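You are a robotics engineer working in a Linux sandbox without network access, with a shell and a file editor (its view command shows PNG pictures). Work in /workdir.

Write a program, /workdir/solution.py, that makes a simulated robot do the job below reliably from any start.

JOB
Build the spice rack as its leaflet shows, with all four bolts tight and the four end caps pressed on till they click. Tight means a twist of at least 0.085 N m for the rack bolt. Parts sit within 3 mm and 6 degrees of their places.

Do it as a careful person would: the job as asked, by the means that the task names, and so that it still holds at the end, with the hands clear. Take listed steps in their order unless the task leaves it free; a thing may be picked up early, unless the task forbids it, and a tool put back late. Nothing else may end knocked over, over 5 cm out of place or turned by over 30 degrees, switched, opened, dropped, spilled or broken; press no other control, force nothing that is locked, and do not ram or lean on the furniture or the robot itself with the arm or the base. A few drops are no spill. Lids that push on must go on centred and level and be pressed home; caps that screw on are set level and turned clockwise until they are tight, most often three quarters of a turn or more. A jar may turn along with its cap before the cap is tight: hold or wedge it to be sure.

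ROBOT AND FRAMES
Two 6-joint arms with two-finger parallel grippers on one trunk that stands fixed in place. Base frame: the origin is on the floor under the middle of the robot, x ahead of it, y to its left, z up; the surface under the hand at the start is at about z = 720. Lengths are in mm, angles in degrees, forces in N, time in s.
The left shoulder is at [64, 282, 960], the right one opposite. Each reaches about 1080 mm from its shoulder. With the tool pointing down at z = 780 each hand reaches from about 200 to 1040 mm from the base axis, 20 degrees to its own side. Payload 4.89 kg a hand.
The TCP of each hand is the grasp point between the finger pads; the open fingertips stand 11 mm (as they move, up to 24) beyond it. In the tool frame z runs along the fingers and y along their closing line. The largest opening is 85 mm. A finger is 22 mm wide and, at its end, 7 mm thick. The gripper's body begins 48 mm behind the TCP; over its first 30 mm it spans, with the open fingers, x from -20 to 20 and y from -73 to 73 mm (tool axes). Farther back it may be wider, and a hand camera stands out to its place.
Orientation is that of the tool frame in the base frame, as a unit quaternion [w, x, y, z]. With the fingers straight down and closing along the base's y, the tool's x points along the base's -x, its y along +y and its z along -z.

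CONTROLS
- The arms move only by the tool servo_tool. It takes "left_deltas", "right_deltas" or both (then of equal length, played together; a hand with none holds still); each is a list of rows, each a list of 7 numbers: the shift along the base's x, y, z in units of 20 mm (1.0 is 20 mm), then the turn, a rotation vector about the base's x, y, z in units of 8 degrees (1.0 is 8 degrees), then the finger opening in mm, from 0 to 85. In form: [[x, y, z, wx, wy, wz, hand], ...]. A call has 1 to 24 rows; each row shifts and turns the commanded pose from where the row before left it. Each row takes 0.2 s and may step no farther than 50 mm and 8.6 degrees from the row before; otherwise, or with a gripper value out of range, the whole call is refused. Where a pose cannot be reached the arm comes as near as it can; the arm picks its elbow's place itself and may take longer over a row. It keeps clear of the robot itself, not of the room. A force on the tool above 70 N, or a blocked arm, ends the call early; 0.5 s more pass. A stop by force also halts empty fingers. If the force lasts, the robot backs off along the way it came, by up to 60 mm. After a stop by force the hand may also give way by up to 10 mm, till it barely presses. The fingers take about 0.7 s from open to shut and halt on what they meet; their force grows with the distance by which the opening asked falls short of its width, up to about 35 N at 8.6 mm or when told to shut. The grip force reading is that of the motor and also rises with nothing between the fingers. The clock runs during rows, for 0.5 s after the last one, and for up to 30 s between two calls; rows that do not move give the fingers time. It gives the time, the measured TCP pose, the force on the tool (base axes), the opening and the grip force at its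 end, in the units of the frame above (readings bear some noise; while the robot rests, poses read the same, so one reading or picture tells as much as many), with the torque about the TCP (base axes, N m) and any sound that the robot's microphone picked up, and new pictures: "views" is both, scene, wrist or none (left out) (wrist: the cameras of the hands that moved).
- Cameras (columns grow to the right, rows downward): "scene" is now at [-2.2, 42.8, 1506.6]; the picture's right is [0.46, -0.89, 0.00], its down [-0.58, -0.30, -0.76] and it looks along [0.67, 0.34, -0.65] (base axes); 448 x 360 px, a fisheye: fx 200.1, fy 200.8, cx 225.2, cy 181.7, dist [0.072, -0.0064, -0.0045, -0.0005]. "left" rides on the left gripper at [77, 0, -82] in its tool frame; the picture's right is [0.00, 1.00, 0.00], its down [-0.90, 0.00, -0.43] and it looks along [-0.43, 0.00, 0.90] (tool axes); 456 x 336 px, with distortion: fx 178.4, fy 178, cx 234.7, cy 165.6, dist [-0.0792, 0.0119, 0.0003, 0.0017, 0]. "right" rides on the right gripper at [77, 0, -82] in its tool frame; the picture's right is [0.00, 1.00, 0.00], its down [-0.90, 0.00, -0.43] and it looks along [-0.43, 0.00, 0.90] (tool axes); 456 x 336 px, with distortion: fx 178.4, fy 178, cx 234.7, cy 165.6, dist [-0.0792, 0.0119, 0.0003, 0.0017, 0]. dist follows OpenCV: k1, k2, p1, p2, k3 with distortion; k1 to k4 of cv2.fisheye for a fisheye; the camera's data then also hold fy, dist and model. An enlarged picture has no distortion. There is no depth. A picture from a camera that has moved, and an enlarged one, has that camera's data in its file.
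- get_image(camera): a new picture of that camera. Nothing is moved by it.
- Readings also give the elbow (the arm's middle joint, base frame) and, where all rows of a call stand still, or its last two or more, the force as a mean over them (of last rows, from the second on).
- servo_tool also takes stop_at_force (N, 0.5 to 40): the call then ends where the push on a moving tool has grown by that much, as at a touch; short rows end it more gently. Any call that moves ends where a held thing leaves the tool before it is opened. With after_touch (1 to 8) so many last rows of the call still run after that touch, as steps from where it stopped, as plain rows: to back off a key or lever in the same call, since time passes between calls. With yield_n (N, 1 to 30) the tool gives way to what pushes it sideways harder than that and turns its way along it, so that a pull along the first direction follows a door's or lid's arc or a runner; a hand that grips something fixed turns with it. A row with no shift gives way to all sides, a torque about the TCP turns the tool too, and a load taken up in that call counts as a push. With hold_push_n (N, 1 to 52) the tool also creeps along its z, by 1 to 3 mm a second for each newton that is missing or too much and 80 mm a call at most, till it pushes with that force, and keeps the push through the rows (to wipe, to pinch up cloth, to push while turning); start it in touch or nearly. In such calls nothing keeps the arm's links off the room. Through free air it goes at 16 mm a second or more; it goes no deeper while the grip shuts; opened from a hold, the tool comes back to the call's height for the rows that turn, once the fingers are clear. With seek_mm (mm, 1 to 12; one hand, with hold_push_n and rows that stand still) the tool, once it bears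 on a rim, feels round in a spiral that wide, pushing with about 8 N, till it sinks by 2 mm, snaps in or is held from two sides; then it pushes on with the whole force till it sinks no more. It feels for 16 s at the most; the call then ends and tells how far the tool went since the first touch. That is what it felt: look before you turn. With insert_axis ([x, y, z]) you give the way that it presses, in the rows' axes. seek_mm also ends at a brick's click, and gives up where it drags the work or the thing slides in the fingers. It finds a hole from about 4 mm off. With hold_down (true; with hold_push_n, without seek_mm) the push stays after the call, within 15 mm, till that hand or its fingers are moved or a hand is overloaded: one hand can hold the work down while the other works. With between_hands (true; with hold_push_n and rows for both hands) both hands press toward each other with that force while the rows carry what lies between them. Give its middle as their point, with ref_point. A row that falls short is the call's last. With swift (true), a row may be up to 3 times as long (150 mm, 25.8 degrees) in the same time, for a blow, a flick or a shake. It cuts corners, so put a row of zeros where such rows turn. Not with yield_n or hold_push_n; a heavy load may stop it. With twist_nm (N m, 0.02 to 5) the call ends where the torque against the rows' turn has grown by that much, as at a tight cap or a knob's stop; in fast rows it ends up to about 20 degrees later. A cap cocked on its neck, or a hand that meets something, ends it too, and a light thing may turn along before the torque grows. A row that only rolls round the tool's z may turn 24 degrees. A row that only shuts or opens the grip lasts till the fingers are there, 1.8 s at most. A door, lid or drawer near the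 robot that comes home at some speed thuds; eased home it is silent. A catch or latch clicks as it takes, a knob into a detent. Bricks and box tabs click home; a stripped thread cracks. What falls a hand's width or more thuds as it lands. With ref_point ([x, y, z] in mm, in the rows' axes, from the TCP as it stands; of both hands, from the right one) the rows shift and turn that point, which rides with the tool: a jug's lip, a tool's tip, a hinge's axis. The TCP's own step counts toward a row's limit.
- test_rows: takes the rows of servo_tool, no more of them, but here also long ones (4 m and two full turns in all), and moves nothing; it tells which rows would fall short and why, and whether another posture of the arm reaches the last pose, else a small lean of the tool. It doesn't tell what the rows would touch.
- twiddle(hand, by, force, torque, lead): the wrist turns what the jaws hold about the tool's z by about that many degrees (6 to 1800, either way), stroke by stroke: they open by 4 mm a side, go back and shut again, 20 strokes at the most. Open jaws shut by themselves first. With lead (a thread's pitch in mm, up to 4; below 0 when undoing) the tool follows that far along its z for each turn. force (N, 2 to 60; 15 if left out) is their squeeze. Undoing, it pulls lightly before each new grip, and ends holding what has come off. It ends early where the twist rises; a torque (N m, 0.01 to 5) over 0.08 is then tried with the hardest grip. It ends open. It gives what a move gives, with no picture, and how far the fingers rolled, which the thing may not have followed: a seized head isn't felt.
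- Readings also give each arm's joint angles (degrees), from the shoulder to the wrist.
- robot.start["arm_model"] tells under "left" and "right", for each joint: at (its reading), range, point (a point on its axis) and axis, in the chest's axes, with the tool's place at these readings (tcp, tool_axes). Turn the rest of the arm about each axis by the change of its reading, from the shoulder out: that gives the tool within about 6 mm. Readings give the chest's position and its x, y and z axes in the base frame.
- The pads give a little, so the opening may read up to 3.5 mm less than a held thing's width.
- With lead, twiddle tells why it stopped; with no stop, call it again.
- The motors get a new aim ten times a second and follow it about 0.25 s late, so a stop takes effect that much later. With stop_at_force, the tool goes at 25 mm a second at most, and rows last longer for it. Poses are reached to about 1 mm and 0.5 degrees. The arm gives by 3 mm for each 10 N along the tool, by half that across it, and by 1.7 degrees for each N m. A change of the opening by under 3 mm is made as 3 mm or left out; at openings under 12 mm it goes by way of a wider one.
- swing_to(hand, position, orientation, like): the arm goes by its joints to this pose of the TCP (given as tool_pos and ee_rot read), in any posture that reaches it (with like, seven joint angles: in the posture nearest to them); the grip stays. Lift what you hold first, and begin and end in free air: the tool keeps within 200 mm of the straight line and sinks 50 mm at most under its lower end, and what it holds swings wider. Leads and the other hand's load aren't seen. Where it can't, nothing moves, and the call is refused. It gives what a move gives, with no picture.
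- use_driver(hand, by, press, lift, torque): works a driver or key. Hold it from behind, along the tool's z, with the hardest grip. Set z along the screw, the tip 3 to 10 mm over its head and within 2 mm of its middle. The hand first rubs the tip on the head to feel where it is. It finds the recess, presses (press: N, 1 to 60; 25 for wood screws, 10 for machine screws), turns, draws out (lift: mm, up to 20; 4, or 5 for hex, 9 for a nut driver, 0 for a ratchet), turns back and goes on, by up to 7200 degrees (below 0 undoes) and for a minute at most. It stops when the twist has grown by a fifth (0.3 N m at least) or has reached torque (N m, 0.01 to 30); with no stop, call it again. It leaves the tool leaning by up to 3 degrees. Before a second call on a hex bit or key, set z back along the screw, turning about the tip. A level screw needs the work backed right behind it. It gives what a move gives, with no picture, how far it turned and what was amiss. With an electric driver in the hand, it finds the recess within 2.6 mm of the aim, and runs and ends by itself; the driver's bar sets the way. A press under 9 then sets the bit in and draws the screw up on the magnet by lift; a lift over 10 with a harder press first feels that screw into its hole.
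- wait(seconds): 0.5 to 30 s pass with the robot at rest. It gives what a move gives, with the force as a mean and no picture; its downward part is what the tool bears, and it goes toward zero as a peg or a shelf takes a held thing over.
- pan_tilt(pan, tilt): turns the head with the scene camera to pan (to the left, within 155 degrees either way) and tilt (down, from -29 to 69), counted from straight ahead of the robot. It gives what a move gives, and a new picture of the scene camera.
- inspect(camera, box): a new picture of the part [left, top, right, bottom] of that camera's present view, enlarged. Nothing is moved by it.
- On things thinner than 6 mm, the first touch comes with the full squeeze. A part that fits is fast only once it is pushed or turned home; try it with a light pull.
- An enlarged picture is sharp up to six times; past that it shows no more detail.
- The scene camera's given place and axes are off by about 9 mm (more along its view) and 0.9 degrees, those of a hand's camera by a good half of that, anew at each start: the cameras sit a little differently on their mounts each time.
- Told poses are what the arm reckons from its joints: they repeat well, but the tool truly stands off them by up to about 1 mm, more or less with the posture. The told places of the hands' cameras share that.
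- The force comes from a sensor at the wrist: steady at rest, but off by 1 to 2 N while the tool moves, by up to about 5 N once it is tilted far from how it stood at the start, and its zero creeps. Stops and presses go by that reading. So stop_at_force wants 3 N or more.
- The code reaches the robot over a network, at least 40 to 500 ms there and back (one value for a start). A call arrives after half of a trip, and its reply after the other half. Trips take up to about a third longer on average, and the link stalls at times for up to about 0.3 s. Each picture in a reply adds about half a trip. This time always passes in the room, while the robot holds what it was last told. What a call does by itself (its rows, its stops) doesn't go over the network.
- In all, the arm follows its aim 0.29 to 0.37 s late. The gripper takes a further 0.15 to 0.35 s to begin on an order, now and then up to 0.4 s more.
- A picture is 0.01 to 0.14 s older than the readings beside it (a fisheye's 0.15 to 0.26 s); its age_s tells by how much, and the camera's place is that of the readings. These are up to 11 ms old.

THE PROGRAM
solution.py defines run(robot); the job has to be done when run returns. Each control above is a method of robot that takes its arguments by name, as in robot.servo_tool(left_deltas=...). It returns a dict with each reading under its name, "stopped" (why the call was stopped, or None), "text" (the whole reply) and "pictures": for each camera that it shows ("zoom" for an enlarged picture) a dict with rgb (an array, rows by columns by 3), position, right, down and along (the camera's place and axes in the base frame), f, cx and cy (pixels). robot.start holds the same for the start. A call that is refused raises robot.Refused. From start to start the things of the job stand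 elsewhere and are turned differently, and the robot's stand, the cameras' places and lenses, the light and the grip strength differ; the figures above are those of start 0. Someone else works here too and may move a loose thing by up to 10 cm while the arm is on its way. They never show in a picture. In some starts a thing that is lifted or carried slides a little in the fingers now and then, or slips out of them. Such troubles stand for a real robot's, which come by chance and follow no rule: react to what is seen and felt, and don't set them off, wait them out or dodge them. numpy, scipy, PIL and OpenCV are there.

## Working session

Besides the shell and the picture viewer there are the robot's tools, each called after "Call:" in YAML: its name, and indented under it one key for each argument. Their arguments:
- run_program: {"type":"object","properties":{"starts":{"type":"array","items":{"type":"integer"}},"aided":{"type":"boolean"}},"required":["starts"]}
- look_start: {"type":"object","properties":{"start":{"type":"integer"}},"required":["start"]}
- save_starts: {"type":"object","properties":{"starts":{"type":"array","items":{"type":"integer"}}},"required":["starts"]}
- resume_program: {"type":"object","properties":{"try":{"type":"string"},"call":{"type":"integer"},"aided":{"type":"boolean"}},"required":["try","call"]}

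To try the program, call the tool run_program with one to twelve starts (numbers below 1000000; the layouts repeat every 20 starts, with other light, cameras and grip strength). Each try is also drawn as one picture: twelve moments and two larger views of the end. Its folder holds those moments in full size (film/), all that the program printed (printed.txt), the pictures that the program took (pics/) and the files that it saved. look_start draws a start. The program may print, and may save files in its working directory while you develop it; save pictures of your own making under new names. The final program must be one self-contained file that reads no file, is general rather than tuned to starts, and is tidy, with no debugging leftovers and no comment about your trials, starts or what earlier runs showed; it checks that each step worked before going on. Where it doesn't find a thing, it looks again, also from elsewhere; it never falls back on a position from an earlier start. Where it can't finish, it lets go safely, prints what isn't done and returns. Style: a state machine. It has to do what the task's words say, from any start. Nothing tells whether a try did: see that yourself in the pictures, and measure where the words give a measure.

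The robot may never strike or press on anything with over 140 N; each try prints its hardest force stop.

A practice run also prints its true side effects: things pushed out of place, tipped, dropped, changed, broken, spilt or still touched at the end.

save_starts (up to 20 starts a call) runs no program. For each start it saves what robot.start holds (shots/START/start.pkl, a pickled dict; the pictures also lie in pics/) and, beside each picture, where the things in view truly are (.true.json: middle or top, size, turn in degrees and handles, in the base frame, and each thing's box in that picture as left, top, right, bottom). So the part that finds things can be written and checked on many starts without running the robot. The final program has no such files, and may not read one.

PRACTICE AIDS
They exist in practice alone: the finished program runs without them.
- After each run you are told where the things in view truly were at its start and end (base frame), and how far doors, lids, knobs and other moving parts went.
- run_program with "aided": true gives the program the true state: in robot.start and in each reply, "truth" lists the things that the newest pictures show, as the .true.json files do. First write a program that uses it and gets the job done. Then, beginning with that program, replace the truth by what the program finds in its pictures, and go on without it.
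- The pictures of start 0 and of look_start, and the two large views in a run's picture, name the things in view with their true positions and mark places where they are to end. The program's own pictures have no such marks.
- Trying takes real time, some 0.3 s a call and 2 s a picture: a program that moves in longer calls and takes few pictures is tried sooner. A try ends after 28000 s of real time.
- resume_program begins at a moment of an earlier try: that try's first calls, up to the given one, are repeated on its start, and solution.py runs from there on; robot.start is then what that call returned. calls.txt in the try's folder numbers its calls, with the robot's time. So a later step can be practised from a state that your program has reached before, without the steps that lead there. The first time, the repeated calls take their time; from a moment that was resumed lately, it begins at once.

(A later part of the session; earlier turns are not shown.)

```bash
cd /workdir && wc -l src/*.py && ls runs | tail -12 && cat runs/034_start17/log.txt | tail -150 | cut -c1-220
```

```text
   160 src/1_geometry.py
   346 src/2_pictures.py
   202 src/3_arms.py
   277 src/4_kit.py
   303 src/5_bench.py
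   561 src/6_job.py
   127 src/dev.py
    44 src/drops.py
    31 src/drops2.py
     5 src/notight.py
  2056 total
032_start12
032_start2
032_start7
032_start9
033_start1
033_start10
033_start13
033_start5
034_start17
034_start3
034_start6
034_start8
2865 #1755 JOB fit guard rod [ 50.   0. 156.] attempt 4
2886 #1759   rack True [661.46 -25.04   0.  ] h-0.59 n4 miss 0.40 tilt 0
2886 #1759   plan right o15 c0 y-2 t2 s348 y89 t0 s154 cpu 124
2900 #1765   hold p389 [ 0.42 -0.   -0.  ] share 0.86 raw [ 0.42 -0.   -0.  ] T-d [0.4 0.1 0.5] yaw 90.0 tilt 27
2906 #1770     settled [-0.55 -0.59] 0.27
2911 #1771     feel True gap -2.4 o 6.1 F [0.1, -0.5, 1.3] T [0.1, 0.07, 0.15]
2917 #1775   measure guard rod p390 [3.57 0.57 0.  ] h-0.05 share 0.95 T-d [ 0.1 -4.   0. ] yaw 90.0 tilt 30
2920 #1777   measure guard rod p391 [2.61 0.4  0.  ] h-0.15 share 0.96 T-d [-0.1 -3.1  0. ] yaw 90.0 tilt 30
2926 #1780   touch 0.70
2928 #1781 JOB fit guard rod [-50.   0. 156.] attempt 1
2934 #1785   rack True [661.36 -24.99   0.  ] h-0.42 n4 miss 0.40 tilt 0
2938 #1787   measure guard rod p394 [2.28 0.41 0.  ] h-0.04 share 0.99 T-d [-0.8 -0.2  0. ] yaw 0.0 tilt 9
2938 #1787   plan right o15 c0 y-1 t15 s351 y90 t0 s237 cpu 124
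2954 #1794 DROP guard rod row 2 of 20 [ 624.17 -223.81  196.37]
2956 #1795 TROUBLE in carry dropped on purpose
2956 #1795     at [ 623.7 -211.9  229.8] h-173.87 from [ 654.76 -219.82   19.  ] to [611.37 -24.63 156.  ]
2958 #1796 JOB fit guard rod [-50.   0. 156.] attempt 3
2958 #1796   find_missing
2967 #1804     locate p398 4 views at [ 655. -220.   30.] -> [ 654. -228.   19.] cpu 134
2983 #1808     locate p400 2 views at [ 654. -228.   19.] -> [ 652. -228.   16.] cpu 139
2983 #1808     identify 2 views [ 651.6 -227.4   18.3] [  8.   0. 176.] rest 1 1.92/1.00 T-d [ 0.4 -0.6  0.7] yaw -4.0 tilt 135
2983 #1808   examine p400 True [ 651.6 -227.4   18.3] [  0.   0. 176.] rest 1 T-d [ 0.4 -0.6  0.7] yaw -4.0 tilt 135 cpu 143
2983 #1808 JOB fit guard rod [-50.   0. 156.] attempt 4
2998 #1812   rack True [661.4  -25.12   0.  ] h-0.57 n4 miss 0.42 tilt 0
2998 #1812   plan right o15 c0 y-4 t15 s360 y89 t0 s237 cpu 143
3015 #1820   hold p403 [-0.05  0.    0.  ] share 0.87 raw [-0.05  0.    0.  ] T-d [ 0.5  0.  -0.8] yaw 89.0 tilt 119
3022 #1825     settled [0.29 0.03] -0.08
3026 #1826     feel True gap -1.6 o 6.1 F [-0.3, -0.7, 1.2] T [0.06, 0.05, 0.21]
3033 #1830   measure guard rod p404 [3.51 0.56 0.  ] h0.01 share 0.97 T-d [ 0.1 -4.9  0. ] yaw 90.0 tilt 113
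3036 #1832   measure guard rod p405 [2.9  0.57 0.  ] h0.03 share 0.97 T-d [ 0.1 -4.3  0. ] yaw 90.0 tilt 113
3036 #1832 JOB fit end cap [ 50.  135.  180.9] attempt 1
3041 #1836   rack True [661.64 -24.52   0.  ] h-0.48 n4 miss 0.39 tilt 0
3044 #1838   measure end cap p408 [0.91 3.22 0.  ] h2.45 share 0.24 T-d [46.7 -3.2  0.3] yaw -90.0 tilt 0
3044 #1838 TROUBLE in find_part the end cap is not where it was
3047 #1840 JOB fit end cap [ 50.  135.  180.9] attempt 3
3047 #1840   find_missing
3050 #1842   measure end cap p409 [-0.35  0.44  0.  ] h-0.50 share 1.00 T-d [-0.1 -0.4  0.3] yaw -90.0 tilt 0
3053 #1844   measure end cap p410 [-0.27  0.21  0.  ] h-0.50 share 1.00 T-d [-0.2 -0.2  0.3] yaw -90.0 tilt 0
3066 #1852     locate p414 4 views at [ 505. -322.   12.] -> cpu 144
3066 #1852   examine p414 False [ 505. -322.   12.] cpu 144
3077 #1860     locate p418 4 views at [ 505. -322.   15.] -> cpu 144
3088 #1868     locate p422 4 views at [ 500. -215.   15.] -> cpu 144
3097 #1874     locate p425 3 views at [ 630. -345.   15.] -> cpu 144
3109 #1882     locate p429 4 views at [ 501. -475.   15.] -> cpu 144
3119 #1890     locate p433 4 views at [ 630. -215.   15.] -> cpu 145
3132 #1898     locate p437 4 views at [ 631. -475.   15.] -> cpu 145
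3143 #1906     locate p441 4 views at [500. -85.  15.] -> cpu 145
3154 #1914     locate p445 4 views at [ 760. -345.   15.] -> cpu 145
3154 #1914 TROUBLE in find_missing the end cap is not found
3155 #1915 JOB fit end cap [ 50.  135.  180.9] attempt 5
3160 #1919   rack True [661.45 -24.5    0.  ] h-0.57 n4 miss 0.42 tilt 0
3164 #1921   measure end cap p448 [ 0.19 -0.11  0.  ] h0.07 share 1.00 T-d [-0.3 -0.3  0.3] yaw -90.0 tilt 0
3164 #1921   plan right o29 c0 y-0 t0 s428 y-1 t0 s56 cpu 145
3175 #1926     ['heard: thud']
3175 #1926 DROP end cap row 2 of 18 [ 553.28 -321.69  203.7 ]
3177 #1927 TROUBLE in carry dropped on purpose
3177 #1927     at [ 566.7 -285.2  239. ] h179.31 from [ 553.28 -321.69   22.  ] to [712.8  109.99 180.9 ]
3178 #1928 JOB fit end cap [ 50.  135.  180.9] attempt 7
3178 #1928   find_missing
3181 #1930   measure end cap p449 [0.49 0.4  0.  ] h-2.19 share 1.00 T-d [0.3 0.4 0.3] yaw -92.0 tilt 0
3183 #1932   measure end cap p450 [-0.26 -0.28  0.  ] h-0.46 share 1.00 T-d [-47.2   1.2   0.3] yaw -92.0 tilt 0
3194 #1940     locate p454 4 views at [ 553. -322.   15.] -> [ 577. -334.   29.] cpu 145
3204 #1946     locate p457 3 views at [ 577. -334.   29.] -> [ 578. -335.   25.] cpu 146
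3204 #1946     identify 3 views [ 586.1 -334.5   20.6] [90.  0. 69.] rest 2 1.53/0.96 T-d [-0.4  0.2 -0.6] yaw -110.0 tilt 90
3204 #1946   examine p457 True [ 586.1 -334.5   19.6] [90.  0. 69.] rest 2 T-d [-0.4  0.2  0.4] yaw -110.0 tilt 90 cpu 147
3204 #1946 JOB fit end cap [ 50.  135.  180.9] attempt 8
3204 #1946   plan right o26 c47 y45 t0 s405 y-24 t0 s328 rest 2 [ 660.5  -389.42    9.25] h0.05 cpu 150
3228 #1956     settled [-0.01  0.21] 0.10
3231 #1957     feel True gap -0.1 o 19.2 F [0.2, 0.2, 1.1] T [-0.05, 0.02, 0.01]
3234 #1959 JOB fit end cap [ 50.  135.  180.9] attempt 9
3234 #1959   find_missing
3237 #1961   measure end cap p458 [ 0.   -0.16  0.  ] h-1.84 share 1.00 T-d [-0.6 -0.5  0.3] yaw -94.0 tilt 0
3240 #1963   measure end cap p459 [-0.28  0.09  0.  ] h0.23 share 1.00 T-d [-47.9   0.1   0.3] yaw -94.0 tilt 0
3252 #1971     locate p463 4 views at [ 660. -380.    9.] -> [ 668. -384.   13.] cpu 150
3252 #1971     identify 4 views [ 664.8 -392.3    9.4] [ 90.   0. -24.] rest 2 1.39/0.90 T-d [ 0.5 -0.2 -0.4] yaw 157.0 tilt 90
3252 #1971   examine p463 True [ 664.8 -392.3    9.2] [ 90.   0. -24.] rest 2 T-d [ 0.5 -0.2 -0.2] yaw 157.0 tilt 90 cpu 152
3252 #1971 JOB fit end cap [ 50.  135.  180.9] attempt 10
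3252 #1971   plan right o29 c0 y-114 t60 s382 y-0 t30 s555 rest 0 [ 553.28 -321.69   24.5 ] h-0.38 cpu 152
3271 #1979 TROUBLE in pick the fingers did not get hold of the end cap
3274 #1981 JOB fit end cap [ 50.  135.  180.9] attempt 12
3274 #1981   find_missing
3282 #1984   measure end cap p464 [-0.09 -0.23  0.  ] h-0.23 share 1.00 T-d [-0.5 -0.2  0.3] yaw -94.0 tilt 0
3284 #1986   measure end cap p465 [0.15 0.03 0.  ] h0.23 share 1.00 T-d [-48.    0.1   0.3] yaw -94.0 tilt 0
3296 #1994     locate p469 4 views at [ 669. -384.    9.] -> cpu 152
3296 #1994   examine p469 False [ 669. -384.    9.] cpu 152
3308 #2002     locate p473 4 views at [ 665. -392.   15.] -> [ 693. -348.   17.] cpu 152
3320 #2010     locate p477 4 views at [ 693. -348.   17.] -> [ 694. -347.   14.] cpu 153
3320 #2010     identify 4 views [ 694.7 -355.7    9.4] [90.  0.  4.] rest 2 1.37/0.90 T-d [ 0.   0.5 -0.4] yaw -175.0 tilt 90
3320 #2010   examine p477 True [ 694.7 -355.7    9.3] [90.  0.  4.] rest 2 T-d [ 0.   0.5 -0.2] yaw -175.0 tilt 90 cpu 155
3320 #2010 JOB fit end cap [ 50.  135.  180.9] attempt 13
3320 #2010   plan right o23 c52 y-0 t0 s297 y-4 t0 s334 rest 2 [ 660.5  -389.42    9.25] h0.05 cpu 160
3351 #2024     settled [0.26 0.29] 0.10
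3353 #2025     feel True gap -0.3 o 19.2 F [0.5, 0.0, 1.2] T [-0.01, 0.05, 0.0]
3356 #2027 JOB fit end cap [ 50.  135.  180.9] attempt 14
3356 #2027   find_missing
3359 #2029   measure end cap p478 [ 0.09 -0.06  0.  ] h0.00 share 1.00 T-d [-0.6 -0.2  0.3] yaw -94.0 tilt 0
3362 #2031   measure end cap p479 [0.   0.11 0.  ] h-0.27 share 1.00 T-d [-48.   -0.    0.3] yaw -94.0 tilt 0
3374 #2039     locate p483 4 views at [ 660. -380.    9.] -> [ 661. -381.   13.] cpu 160
3374 #2039     identify 4 views [ 660.  -389.     9.5] [90.  0. -5.] rest 2 1.48/0.93 T-d [ 0.3 -0.3 -0.5] yaw 175.0 tilt 90
3374 #2039   examine p483 True [ 660.  -389.     9.2] [90.  0. -5.] rest 2 T-d [ 0.3 -0.3 -0.2] yaw 175.0 tilt 90 cpu 162
3374 #2039 JOB fit end cap [ 50.  135.  180.9] attempt 15
3374 #2039   plan right o29 c0 y-95 t60 s298 y-0 t30 s555 rest 0 [ 553.28 -321.69   24.5 ] h-0.38 cpu 162
3399 #2048     settled [-0.13  0.19] -0.17
3402 #2049     feel True gap 0.1 o 18.9 F [1.3, -0.6, 0.4] T [0.06, 0.1, -0.01]
3405 #2051 JOB fit end cap [ 50.  135.  180.9] attempt 16
3411 #2055   rack True [661.46 -24.71   0.  ] h-0.61 n4 miss 0.41 tilt 0
3415 #2057   measure end cap p486 [0.21 0.5  0.  ] h0.39 share 1.00 T-d [-0.9 -0.7  0.3] yaw -94.0 tilt 0
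3415 #2057   plan right o29 c0 y-4 t0 s379 y-1 t0 s56 cpu 162
3429 #2063   hold p487 [0.19 0.   0.  ] share 1.00 raw [0.19 0.   0.  ] T-d [-0.4  0.5  0.6] yaw -91.0 tilt 0
3431 #2065     settled [ 0.26 -0.15] 0.04
3433 #2066     feel True gap 7.3 o 18.9 F [0.0, 0.1, 1.3] T [-0.07, 0.06, 0.0]
3434 #2068   hold p488 [ 0.09 -0.   -0.  ] share 0.99 raw [ 0.09 -0.   -0.  ] T-d [-0.6  0.4  0.9] yaw -91.0 tilt 0
3438 #2071     settled [-0.25  0.06] -0.19
3440 #2072     feel True gap 7.2 o 18.9 F [-0.5, -0.1, 2.0] T [-0.03, 0.13, 0.01]
3442 #2074   hold p489 [-0.03  0.    0.  ] share 0.99 raw [-0.03  0.    0.  ] T-d [-1.2  0.2  1.2] yaw -90.0 tilt 0
3444 #2076     settled [ 0.22 -0.26] 0.15
3447 #2077     feel True gap 7.2 o 18.9 F [0.3, 0.1, 2.3] T [-0.04, 0.04, 0.0]
3448 #2079   hold p490 [ 0.19 -0.    0.  ] share 0.90 raw [ 0.19 -0.    0.  ] T-d [-1.1  0.2  0.7] yaw -90.0 tilt 0
3455 #2084     settled [0.49 0.05] -0.19
3458 #2085     feel True gap 7.1 o 18.9 F [0.0, -0.1, 2.2] T [-0.06, 0.07, 0.0]
3459 #2087   hold p491 [-0.  0.  0.] share 1.00 raw [-0.  0.  0.] T-d [-0.7  0.5  0.8] yaw -91.0 tilt 0
3463 #2090     settled [-0.28  0.05] 0.27
3465 #2091     feel True gap 12.3 o 18.9 F [0.1, 0.4, 1.8] T [-0.11, 0.05, 0.01]
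3466 #2093   hold p492 [-0.26  0.    0.  ] share 1.00 raw [-0.26  0.    0.  ] T-d [-0.8  0.7  0.8] yaw -91.0 tilt 0
3467 #2094     settled [ 0.24 -0.02] -0.19
3469 #2095     feel True gap 12.7 o 18.9 F [0.4, 0.0, 1.6] T [-0.06, 0.06, 0.0]
3470 #2097   hold p493 [-0.27  0.   -0.  ] share 1.00 raw [-0.27  0.   -0.  ] T-d [-0.3  0.1  0.6] yaw -91.0 tilt 0
3472 #2098     settled [0.07 0.33] -0.19
3474 #2099     feel True gap 10.9 o 18.9 F [0.2, 0.2, 0.2] T [-0.06, 0.05, 0.0]
3475 #2100 TROUBLE in insert the end cap does not go into its place
3481 #2102     settled [ 0.28 -0.04] 0.07
3483 #2103     feel True gap 4.7 o 18.9 F [-0.1, -0.3, 1.3] T [-0.05, 0.09, 0.0]
3491 #2109     settled [-0.31 -0.35] -0.04
3494 #2110     feel True gap 5.0 o 18.9 F [-2.4, -0.1, 1.9] T [-0.03, 0.16, 0.02]
3499 #2114     settled [-0.12  0.08] -0.04
3502 #2115     feel True gap -0.2 o 18.9 F [0.4, -0.4, 1.3] T [-0.12, 0.04, 0.02]
3505 #2117 JOB fit end cap [ 50.  135.  180.9] attempt 18
3509 #2119 WATCHDOG   File "solution.py", line 653, in move
    if stop := self.play(poses + poses[-1:]):
  File "solution.py", line 626, in play
    self.reply = self.robot.servo_tool(**{f"{self.side}_deltas": np.array(rows).tolist()}, **options)
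  File "solution.py", line 1873, in call
    rep = f(**k); _S['n'] += 1
    nap()
```

```bash
cd /workdir && cat src/6_job.py
```

```text
# ---------------------------------------------------------------- the work

CLEAR_HEIGHT = 228.0
APPROACH = 24.0
MOST_ATTEMPTS = 40
TORQUES = (0.14, 0.12, 0.105)
TRIES = [(0, 0, 0), (1, 0, 0), (-1, 0, 0), (0, 1, 0), (0, -1, 0), (0, 0, 1), (0, 0, -1), (2, 0, 0), (-2, 0, 0)]
CALIBRATION_VIEWS = [(40, 0, 170, 0), (0, 30, 170, 90), (0, 0, 75, 90), (20, 80, 75, 0), (77, 0, 75, 0),
                     (20, -80, 75, 0), (0, 0, 75, -90), (0, -30, 170, -90)]


class Builder:
    """The state machine. Each state is a method that returns the next state."""

    def __init__(self, robot):
        self.robot = robot
        self.arms = [Arm(robot, "left"), Arm(robot, "right")]
        self.arm = None      # the one at work
        self.bench = None
        self.jobs = leaflet()
        self.attempts = 0    # at the present job
        self.plan = None
        self.held = None     # the part's pose in the tool's frame
        self.gap = 0.0       # by which the last part was felt to stand over its goal
        self.trail = []      # where a part was last known to be

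    def run(self):
        state = self.find_kit
        while state:
            try:
                state = state()
            except (Trouble, self.robot.Refused) as trouble:
                state = self.after_trouble(trouble)

    @property
    def job(self):
        return self.jobs[0]

    @property
    def seat(self):
        return self.bench.rack @ self.job.seat

    # ------------------------------------------------------------ the arms

    def use(self, arm):
        """Let this arm work, with the other one out of its way."""
        if self.arm not in (None, arm):
            self.park(self.arm)
        self.arm = arm

    def park(self, arm):
        arm.travel(hand_at(380, math.copysign(640, arm.links.shoulder[1]), 315), 315)

    def ready_arms(self):
        """The calibrated arms, the one at work first."""
        return sorted((arm for arm in self.arms if arm.calibrated), key=lambda arm: arm is not self.arm)

    def use_arm_for(self, point):
        self.use(max(self.ready_arms() or [self.arm], key=lambda arm: min(arm.slack(hand_at(*point)), 120)))

    def touch(self, place):
        """Feel for a top with the shut fingertips; gives its height over the place."""
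        arm = self.arm
        tool = arm.leaning(place @ tips_at(0, 0, 0), place.pos, 15)
        arm.grip = 0.0
        arm.travel(tool.shifted(z=40), CLEAR_HEIGHT if apart(arm.aim.pos, tool.pos) > 10 else 0)
        arm.move(tool.shifted(z=14))
        arm.feel_down(tool.pos[2] - 12)
        return arm.pose.pos[2] - tool.pos[2] - 7 * math.sin(math.radians(tool.tilt))

    def gauge(self, place):
        """Touch a top and lift the fingers off it again."""
        gap = self.touch(place)
        self.arm.move(self.arm.aim.shifted(z=40), step=15)
        return gap

    # ------------------------------------------------------------ seeing

    def overlook(self, centre, heading, height):
        """Bring the camera over a point, with the picture's columns along the heading or against it."""
        headings = sorted({wrap(heading), wrap(heading + 180)}, key=abs)
        for rise in range(0, 200, 25):
            for yaw in (yaw for yaw in headings if abs(yaw) < 110):
                tool = self.arm.leaning(Pose(centre, yaw=yaw) @ hand_at(60, 0, height + rise - 82), centre)
                if self.bench.has_room(self.arm, tool, self.arm.grip, 12):
                    return self.arm.travel(tool, CLEAR_HEIGHT)
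        raise OutOfReach("there is no room to look")

    def measure(self, kind, outline, guess, reach, heading=0):
        """Look down on a part that is expected within reach of the guess, a long one's length across the picture."""
        corners, middle = guess(corners_of(outline)), guess(middle_of(outline))
        radius = np.linalg.norm(corners - middle, axis=1).max()
        self.overlook(middle, heading + (guess.heading + 90) * (radius > 60), 135 + 0.45 * radius)
        turns = min(10.0, math.degrees(reach / kind.lever)) if kind.lever else 0
        return fit_outline([self.arm.look(corners, 14)], outline, guess, (reach, reach, 0, 0, 0, turns))

    def survey_rack(self):
        """Measure where the rack stands, by the marks of the present job; true if they were seen."""
        bench, spot, marks = self.bench, self.job.spot, np.array(self.job.marks, float)
        ends = [end for end in (marks[marks[:, 1] < 0], marks[marks[:, 1] > 0]) if len(end)]
        for reach in (0, 25, 110) if bench.aligned else (25, 110):
            rack = bench.rack
            if reach:
                self.overlook(rack(marks.mean(0)), rack.yaw, 200 + reach)
                view = self.arm.look(rack(marks), reach + 10)
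                rack, score = search_pattern(view, spot.solids(marks), rack, reach, reach / 4)[0]
                if score < 0.35:
                    continue
            seen = []
            for end in sorted(ends, key=lambda end: apart(rack(end[0]), self.arm.pose.pos)):
                self.overlook(rack(end.mean(0)), rack.yaw, 140)
                seen.append(spot.sightings(self.arm.look(rack(end), 16), end, rack, 6))
            if all(seen) and sum(map(len, seen)) >= max(2, 0.7 * len(marks)):
                rack, miss = fit_marks(sum(seen, []), rack)
                if miss < 0.8:
                    if not bench.aligned:
                        bench.move_board(rack)
                    bench.rack, bench.aligned = rack, True
                    return True
        return False

    def look_again(self, part):
        """Measure a part of the stock in its holder; one that is not there is missing."""
        fit = self.measure(part.kind, part.kind.rests[0].outline, part.pose, 7)
        if fit.share > 0.6 and not self.bench.taken(part, fit.pose):
            part.pose = part.home = fit.pose
        else:
            part.state, self.trail = "missing", [part.pose.pos]

    def views_round(self, part, points, heading, height):
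        """Pictures of these points from above and from three sides, as far as nothing is in the way."""
        middle = points.mean(0)
        self.use_arm_for(middle)
        arm, arm.grip = self.arm, 85.0
        self.overlook(middle, heading, height)
        top, views = arm.aim, [arm.look(points, 25)]
        aside = 0.6 * ((top @ arm.camera).pos[2] - middle[2])
        for angles in ((100, 70), (0, 30, -30), (-100, -70)):
            for angle in angles:
                tool = arm.leaning(top.shifted(*Pose(yaw=top.yaw + angle)((-aside, 0, 0))), middle)
                sight = np.linspace(middle, (tool @ arm.camera).pos, 30)[2:]
                clear = not part.kind.small or height > 200 or self.bench.distance(sight, part) > 3
                if clear and self.bench.has_room(arm, tool, arm.grip, 12):
                    arm.travel(tool, CLEAR_HEIGHT)
                    views.append(arm.look(points, 25))
                    break
        return views

    def scan(self, part, place):
        """Look from afar for what may be the part round this place; gives poses of its centre."""
        reach, half, height = (85, 85, 220) if part.kind.small else (120, 220, 340)
        middle = place + (0, 0, 15 if part.kind.small else 30)
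        views = self.views_round(part, middle + block(half, half, 0), 0, height)
        return self.bench.locate(part, views, self.arm.tones, middle, reach)

    def examine(self, part, centre):
        """Find out from near by whether the part lies there, and how. True if it does."""
        kind, bench = part.kind, self.bench
        heading, height, reach = (0, 150, 14) if kind.small else (centre.heading + 90, 240, 25)
        views = self.views_round(part, centre(kind.points - kind.centre), heading, height)
        for centre in bench.locate(part, views, self.arm.tones, centre.pos, reach)[:1]:
            fit, rest = bench.identify(part, views, centre)
            if fit.share > (0.55 if kind.look in ("wood", "dark") else 0.74):
                bench.lay_on_ground(part, fit.pose, rest)
                return True
        return False

    def search(self, part, count):
        """Look for a part, a small one first where it was, then at so many places round its trail. True if it is found."""
        with contextlib.suppress(OutOfReach):
            if part.kind.small and len(self.trail) == 1 and self.examine(part, Pose(part.pose(part.kind.centre))):
                return True
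        tried = []
        for place in self.bench.places_round(self.trail)[:count]:
            with contextlib.suppress(OutOfReach):
                for centre in self.scan(part, place):
                    if all(apart(centre.pos, other) > 6 for other in tried):
                        tried += [centre.pos] * part.kind.small
                        if self.examine(part, centre):
                            return True
        return False

    # ------------------------------------------------------------ states: getting ready

    def find_kit(self):
        for arm in self.arms:
            self.park(arm)
        for pan, tilt in ((0, 48), (15, 42), (-15, 42), (0, 58)):
            height, width = self.robot.pan_tilt(pan=pan, tilt=tilt)["pictures"]["scene"]["rgb"].shape[:2]
            box = [round(v) for v in (0.12 * width, 0.22 * height, 0.88 * width, 0.78 * height)]
            view = View(self.robot.inspect(camera="scene", box=box)["pictures"]["zoom"], BOARD_HEIGHT)
            pose, score = find_board(view)
            if score > 0.5:
                self.bench = Bench(pose)
                return self.next_job
        raise Trouble("the kit is not seen")

    def calibrate(self):
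        """Measure how the camera sits on the hand and how high the board is, at the rings of a side frame."""
        arm, bench, rings = self.arm, self.bench, np.array(FRAME_RINGS, float)
        frames = sorted((bench.place_of(part) for part in bench.parts if part.kind is FRAME),
                        key=lambda pose: -arm.slack(hand_at(*pose.pos)))
        guess, seen, values = frames[self.attempts // 4 % 2], [], np.zeros(10)

        def placed(v):
            return guess @ Pose(v[6:9], yaw=v[9])

        def misses(v):
            points = placed(v)(rings)
            return np.concatenate([(View(picture, arm.level, v[:6]).on_level(pixels, points[0, 2]) - points)[:, :2]
                                   for picture, pixels in seen]).ravel()

        def solve(height_weight):
            weights = np.array([0.02, 0.02, 0.02, 0.2, 0.2, 0.2, 0.003, 0.003, height_weight, 0.01])
            v = least_squares(lambda v: np.r_[misses(v), weights * v], values, loss="soft_l1", f_scale=0.3).x
            arm.mount = v[:6]
            return v

        arm.grip, arm.mount = 85.0, np.zeros(6)
        for x, y, z, yaw in CALIBRATION_VIEWS:
            pose = placed(values)
            arm.travel(arm.leaning(pose @ hand_at(x, y, z, yaw), pose.pos), 0 if seen else CLEAR_HEIGHT)
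            reach = (44 if self.attempts < 7 else 90, 25, 12)[min(len(seen), 2)]
            view = arm.look(pose(rings), reach + 8)
            found, _ = max((search_pattern(view, FRAME.on_rack, pose.shifted(z=dz), reach, 6)[0]
                            for dz in range(-12, 13, 4)), key=lambda result: result[1])
            pairs = RING.sightings(view, rings, found)
            if len(pairs) == 2:
                seen.append((view.picture, view.project([point for _, point in pairs])))
                values = solve(0.02)
            elif not seen:
                raise Trouble("the side frame is not seen")
        if len(seen) < len(CALIBRATION_VIEWS) - 1 or np.abs(misses(values)).max() > 1.5:
            raise Trouble("the pictures of the side frame do not agree")
        arm.grip = 10.0
        top = placed(values) @ tips_at(0, 0, 0)
        arm.move(top.shifted(z=70), top.shifted(z=14))
        if not arm.feel_down(top.pos[2] - 20):
            raise Trouble("the side frame is not felt")
        felt = arm.pose.pos[2] - tip_reach(0) - guess.pos[2]
        arm.move(top.shifted(z=70), step=20)
        arm.level += felt
        arm.aim = arm.aim.shifted(z=-felt)
        values[8] = 0
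        shift = placed(solve(100.0)).pos - guess.pos
        if not bench.aligned:
            bench.move_board(bench.board.shifted(*shift[:2]))
        arm.calibrated, self.attempts = True, 0
        return self.next_job

    def next_job(self):
        self.attempts += 1
        if not self.jobs or self.attempts > MOST_ATTEMPTS:
            return self.finish
        for arm in self.arms if self.job.kind is SHELF else self.arms[:1]:
            if not arm.calibrated:
                self.use(arm)
                return self.calibrate
        if self.job.action == "fit":
            if any(part.seat is self.job.seat for part in self.bench.parts):
                return self.check_seat
            return self.find_missing if self.bench.loose(self.job.kind, "missing") else self.choose_way
        self.use(max(self.arms, key=lambda arm: arm.slack(hand_at(*self.seat.pos))))
        self.arm.grip = self.job.kind.grasps[0].opening
        if not self.survey_rack():
            raise Trouble("the rack is not seen")
        return self.tighten if self.job.action == "tighten" else self.press

    def job_done(self):
        self.jobs.pop(0)
        self.attempts = 0
        return self.next_job

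    # ------------------------------------------------------------ states: fitting a part

    def choose_way(self):
        """Parts that have gone astray are used first, since they may be in the way."""
        bench, kind, arms = self.bench, self.job.kind, self.ready_arms()
        astray, stock = bench.loose(kind, "astray"), bench.loose(kind, "stock")
        if not astray and not stock:
            return self.find_lost

        def plans():
            for part in astray:
                if (part.rest.use != "tip" or part.shifts % 2) and len(part.failed) < 3 * (part.shifts + 1):
                    yield bench.choose_plan({part: part.pose}, self.seat, arms, kind.grasps)
                    yield bench.rescue_plan(part, self.seat, arms)
            if stock and not any(bench.in_rack(part) and part.shifts < 3 for part in astray):
                yield bench.choose_plan({part: part.pose for part in stock}, self.seat, arms, kind.grasps)

        self.plan = next(filter(None, plans()), None)
        if not self.plan:
            return self.drag
        self.use(self.plan.arm)
        self.arm.grip = self.plan.grasp.opening
        if self.plan.rest:
            self.plan.part.shifts += self.plan.grasp.rough
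            return self.pick
        if not self.survey_rack() and not astray:
            raise Trouble("the rack is not seen")
        return self.find_part

    def find_part(self):
        part = self.plan.part
        if part.state == "stock":
            self.look_again(part)
        if part.state == "missing":
            raise Trouble(f"the {part.kind.name} is not where it was")
        self.plan = self.bench.choose_plan({part: part.pose}, self.seat, [self.arm], part.kind.grasps)
        return self.pick if self.plan else self.next_job

    def pick(self):
        arm, plan, kind = self.arm, self.plan, self.job.kind
        tool = plan.start @ plan.grasp.tool
        arm.grip = plan.grasp.opening
        above = tool.shifted(*APPROACH * way_out(tool))
        arm.travel(above, CLEAR_HEIGHT)
        arm.settle(above, 0.5, kind.lever)
        blocked = arm.feel_down(tool.pos[2], 5, 3, way_out(tool)) and arm.pose.pos[2] > tool.pos[2] + 1.5
        if blocked or not plan.grasp.least < arm.set_grip(0) < plan.grasp.width + 2:
            plan.part.failed.append(tool)
            plan.part.state, self.trail = "missing", [plan.start.pos]
            raise Trouble(f"the fingers did not get hold of the {kind.name}")
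        error = arm.pose.inverse() @ tool
        self.held = nudge(np.r_[error.pos, turn_vector(error.rot)] * (1, 0, 1, 0, 1, 0)) @ plan.grasp.tool.inverse()
        arm.move(arm.aim.shifted(z=25), step=8)
        return self.carry

    def carry(self):
        arm, plan, kind = self.arm, self.plan, self.job.kind
        tool = plan.goal @ self.held.inverse()
        hang = max(hand.pos[2] - (hand @ self.held)(kind.points)[:, 2].min() for hand in (arm.aim, tool))
        arm.travel(tool.shifted(z=kind.entry + 25), CLEAR_HEIGHT + max(0.0, hang - tip_reach(0)))
        return self.insert

    def check_hold(self):
        """Measure how the part sits along the fingers. A short one that seems far off has slid down in them."""
        kind, tool = self.job.kind, self.arm.pose
        guess, short = tool @ self.held, not kind.long
        views = [self.arm.look(guess(kind.shown), 14)]
        fit = fit_outline(views, kind.in_hand, guess, (5, 0, 0, 0, 0, 0))
        far = apart(fit.pose.pos, guess.pos) > (1.5 if short else 2)
        if short and far:
            fit = fit_outline(views, kind.in_hand, guess, (0, 0, 6, 0, 0, 0))
        if fit.share > 0.4 and (short or far or kind is ROD):
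            self.held = tool.inverse() @ fit.pose

    def insert(self):
        """Lower the part by feel; where it stands on something, lift it and try a little aside."""
        arm, plan, kind = self.arm, self.plan, self.job.kind
        for number, (along, across, twist) in enumerate(TRIES):
            if twist and kind.small:
                continue
            if arm.read("opening") < plan.grasp.least:
                raise Slipped("the fingers are empty")
            if not plan.rest and not (number and kind.long):
                self.check_hold()
            shift = (across, along, 0) if kind is SHELF else (along, across, 0)
            offset = Pose(1.1 * np.array(shift), yaw=math.degrees(twist / max(kind.lever, 1)))
            tool = plan.goal @ offset @ self.held.inverse()
            above = tool.shifted(z=kind.entry + (10 if number else 5))
            arm.move(above)
            arm.settle(above, 0.35, kind.lever)
            self.lower_to(tool.pos[2])
            if kind is SHELF and not plan.rest and self.gap < 12:
                self.ease_in(tool.pos[2])
            if self.gap < (15 if plan.rest and plan.rest.use == "bare" else max(kind.leeway, 3 * bool(plan.rest))):
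                return self.release
            arm.move(above.shifted(z=10), step=10)
        raise Trouble(f"the {kind.name} does not go into its place")

    def lower_to(self, z):
        self.arm.feel_down(z - 10, 6)
        self.gap = self.arm.pose.pos[2] - z

    def ease_in(self, z):
        """Between the posts, an end flange of the shelf may stand on a frame: lower it anew, shifted along its length."""
        above = self.arm.aim.shifted(z=12)
        for along in (0, 1.2, -1.2, 2.4, -2.4, 0):
            if self.gap > 1.5:
                self.arm.move(self.arm.aim.shifted(z=8), above.shifted(*along * self.seat.rot[:, 0]), step=6)
                self.lower_to(z)

    def release(self):
        plan, part = self.plan, self.plan.part
        part.pose, part.rest = plan.goal, plan.rest or part.kind.rests[0]
        if not plan.rest:
            part.seat, part.state = self.job.seat, "stock"
        elif apart(plan.goal.pos, part.home.pos) < 3 and not plan.rest.roll:
            part.pose, part.state = part.home, "stock"
        else:
            part.state, self.trail = "missing", [plan.goal.pos]
        self.held = None
        self.arm.set_grip(min(85.0, plan.grasp.width + 5))
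        self.arm.move(self.arm.aim.shifted(z=25), step=10)
        return self.next_job if plan.rest else self.check_seat

    def check_seat(self):
        """See that the part lies in its seat; if it was let go above it, feel that it has sunk in."""
        kind, seat = self.job.kind, self.seat
        part = next(part for part in self.bench.parts if part.seat is self.job.seat)
        fits = (self.measure(kind, kind.on_rack, seat, 5, heading) for heading in (0, 50))
        fit = next((fit for fit in fits if fit.share > 0.5 and apart(fit.pose.pos, seat.pos) < 3), None)
        if not fit:
            part.seat, part.state, self.trail = None, "missing", [seat.pos]
            raise Trouble(f"the {kind.name} is not seen in its seat")
        if not -2 < self.gap < 1.5:
            gap = self.gauge(Pose(fit.pose((0, 0, kind.boxes[0][-1, 2])), yaw=wrap(seat.yaw, 180)))
            if gap > 2:
                part.seat, part.state, part.pose = None, "astray", fit.pose.shifted(z=gap)
                raise Trouble(f"the {kind.name} stands {gap:.0f} mm over its seat")
        return self.job_done

    # ------------------------------------------------------------ states: making fast

    def tighten(self):
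        """Turn the bolt down with the fingers till the wrist feels the torque, and feel that its head is down."""
        arm, seat = self.arm, self.seat
        fit = self.measure(BOLT, BOLT.on_rack, seat, 3)
        head = Pose(fit.pose.pos if fit.share > 0.5 else seat.pos)
        lowest = head.pos[2] - BOLT_TRAVEL - 4.8
        if self.attempts > 1:
            head = head.shifted(z=self.gauge(head))
        tool = head @ tips_at(0, 0, -5.2)
        arm.grip = BOLT.grasps[0].opening
        arm.travel(tool.shifted(z=12), CLEAR_HEIGHT)
        arm.settle(tool.shifted(z=12))
        if arm.feel_down(tool.pos[2], 4, 2) and arm.pose.pos[2] > tool.pos[2] + 1.5:
            raise Trouble("the fingers do not get down round the bolt")
        rolled, tight = 0.0, False
        while not tight and rolled < 3600:
            reply = arm.twiddle(by=1800, lead=1.0, torque=TORQUES[min(self.attempts // 2, len(TORQUES) - 1)])
            rolled += max(reply["fingers rolled"], 200)
            tight = "rose to the torque" in (reply["stopped"] or "")
            height = max(lowest + tip_reach(0), tool.pos[2] - rolled / 360)
            if not tight and arm.pose.pos[2] > height + 1:
                arm.feel_down(height)
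        arm.move(arm.aim.shifted(z=55), step=15)
        gap = self.gauge(head.at_height(seat.pos[2])) + BOLT_TRAVEL
        if not tight or gap > 1.5:
            raise Trouble("the bolt is not tight")
        return self.job_done

    def press(self):
        """Push on the cap with the shut fingertips till it clicks, unless it is felt to be home already."""
        arm, clicks = self.arm, self.arm.clicks
        gap = self.touch(self.seat)
        if abs(gap) > 3:
            raise Trouble("the cap is not felt in its post")
        zero = arm.read("ft_force")[2]
        while arm.clicks == clicks and arm.read("ft_force")[2] - zero < 48 and arm.aim.pos[2] > arm.pose.pos[2] - 50:
            if arm.play([arm.aim.shifted(z=-2), arm.aim.shifted(z=-4), arm.aim.shifted(z=-4)]):
                break
        arm.move(arm.pose.shifted(z=25), step=10)
        if arm.clicks == clicks and gap > -0.4 * CAP_TRAVEL:
            raise Trouble("the cap did not click")
        return self.job_done

    # ------------------------------------------------------------ states: when something went wrong

    def after_trouble(self, trouble):
        print(f"trouble: {trouble}")
        self.attempts += 1 if self.arm else 10
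        if self.attempts > MOST_ATTEMPTS + 4:
            return self.finish
        if not self.arm:
            return self.find_kit
        self.arm.aim = self.arm.pose
        if self.held and isinstance(trouble, Slipped):
            self.lose_hold()
        if not self.held:
            return self.back_off
        if self.plan.goal is self.plan.start:
            return self.set_down
        self.plan = replace(self.plan, goal=self.plan.start, rest=self.plan.part.rest)
        return self.carry

    def lose_hold(self):
        part, place = self.plan.part, self.arm.pose @ self.held
        self.trail = [self.plan.start.pos, place.pos * (1, 1, 0)]
        if apart(place.pos, self.plan.goal.pos) < 20:
            part.pose, part.rest = self.plan.goal, self.plan.rest or part.kind.rests[0]
            self.trail = [part.pose.pos]
        part.state, self.held = "missing", None

    def set_down(self):
        """Lower the part onto whatever is under it and let go."""
        try:
            self.arm.feel_down(self.arm.aim.pos[2] - (self.arm.aim @ self.held)(self.job.kind.points)[:, 2].min() - 15, 5, 4)
        finally:
            self.lose_hold()
        return self.back_off

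    def back_off(self):
        arm = self.arm
        arm.set_grip(min(85.0, max(arm.read("opening") + 5, 12)))
        if arm.aim.pos[2] < CLEAR_HEIGHT:
            arm.move(arm.drawn_in(arm.aim.shifted(z=40)), step=10)
        return self.next_job

    def find_missing(self):
        """Measure the neighbours that a falling part may have shoved, then search for the part itself."""
        bench, kind, trail = self.bench, self.job.kind, self.trail
        part = bench.loose(kind, "missing")[0]
        for other in bench.loose(kind, "stock"):
            if apart(other.pose.pos, part.pose.pos) < 100:
                self.use_arm_for(other.pose.pos)
                self.look_again(other)
        self.trail = trail
        if not self.search(part, 8):
            part.state = "lost"
            raise Trouble(f"the {kind.name} is not found")
        miss = part.pose(middle_of(kind.on_rack)) - self.seat(middle_of(kind.on_rack))
        if not part.rest.roll and np.linalg.norm(miss * (1, 1, 0.6)) < 2:
            part.seat, self.gap = self.job.seat, kind.leeway
        return self.next_job

    def find_lost(self):
        """Search the whole board for a part that was not found near its place."""
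        part = self.bench.loose(self.job.kind, "lost")[0]
        self.trail = [part.pose.pos]
        return self.next_job if self.search(part, 30) else self.finish

    def drag(self):
        """Draw a part that the fingers cannot get round into the open, or tip it over."""
        for part in self.bench.loose(self.job.kind, "astray") or self.bench.loose(self.job.kind, "stock"):
            self.use_arm_for(part.pose.pos)
            arm, path = self.arm, self.bench.drag_path(part, self.arm)
            part.shifts += 1
            if part.state == "astray" or path:
                part.state, self.trail = "missing", [part.pose.pos]
            if not path:
                continue
            arm.grip = 0.0
            arm.travel(path[0].shifted(z=14), CLEAR_HEIGHT)
            arm.settle(path[0].shifted(z=14))
            if not arm.feel_down(path[0].pos[2] - 8):
                raise Trouble(f"the {part.kind.name} is not felt")
            path = [tool.shifted(z=arm.aim.pos[2] - path[0].pos[2]) for tool in path[1:]]
            arm.play(path, hold_push_n=6)
            arm.aim = arm.pose
            arm.move(arm.aim.shifted(z=40), step=10)
            part.pose = part.pose.shifted(*(path[-1].pos - path[0].pos)[:2])
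            return self.next_job
        self.attempts += 8
        raise Trouble(f"no {self.job.kind.name} can be taken")

    def finish(self):
        try:
            if self.arm:
                self.park(self.arm)
        except (Trouble, self.robot.Refused) as trouble:
            print(f"trouble: {trouble}")
        for job in self.jobs:
            print(f"not done: {job.action} the {job.kind.name} at {job.seat.pos[:2].round()} of the rack")
        if not self.jobs:
            print("the spice rack is built")


def run(robot):
    Builder(robot).run()
```

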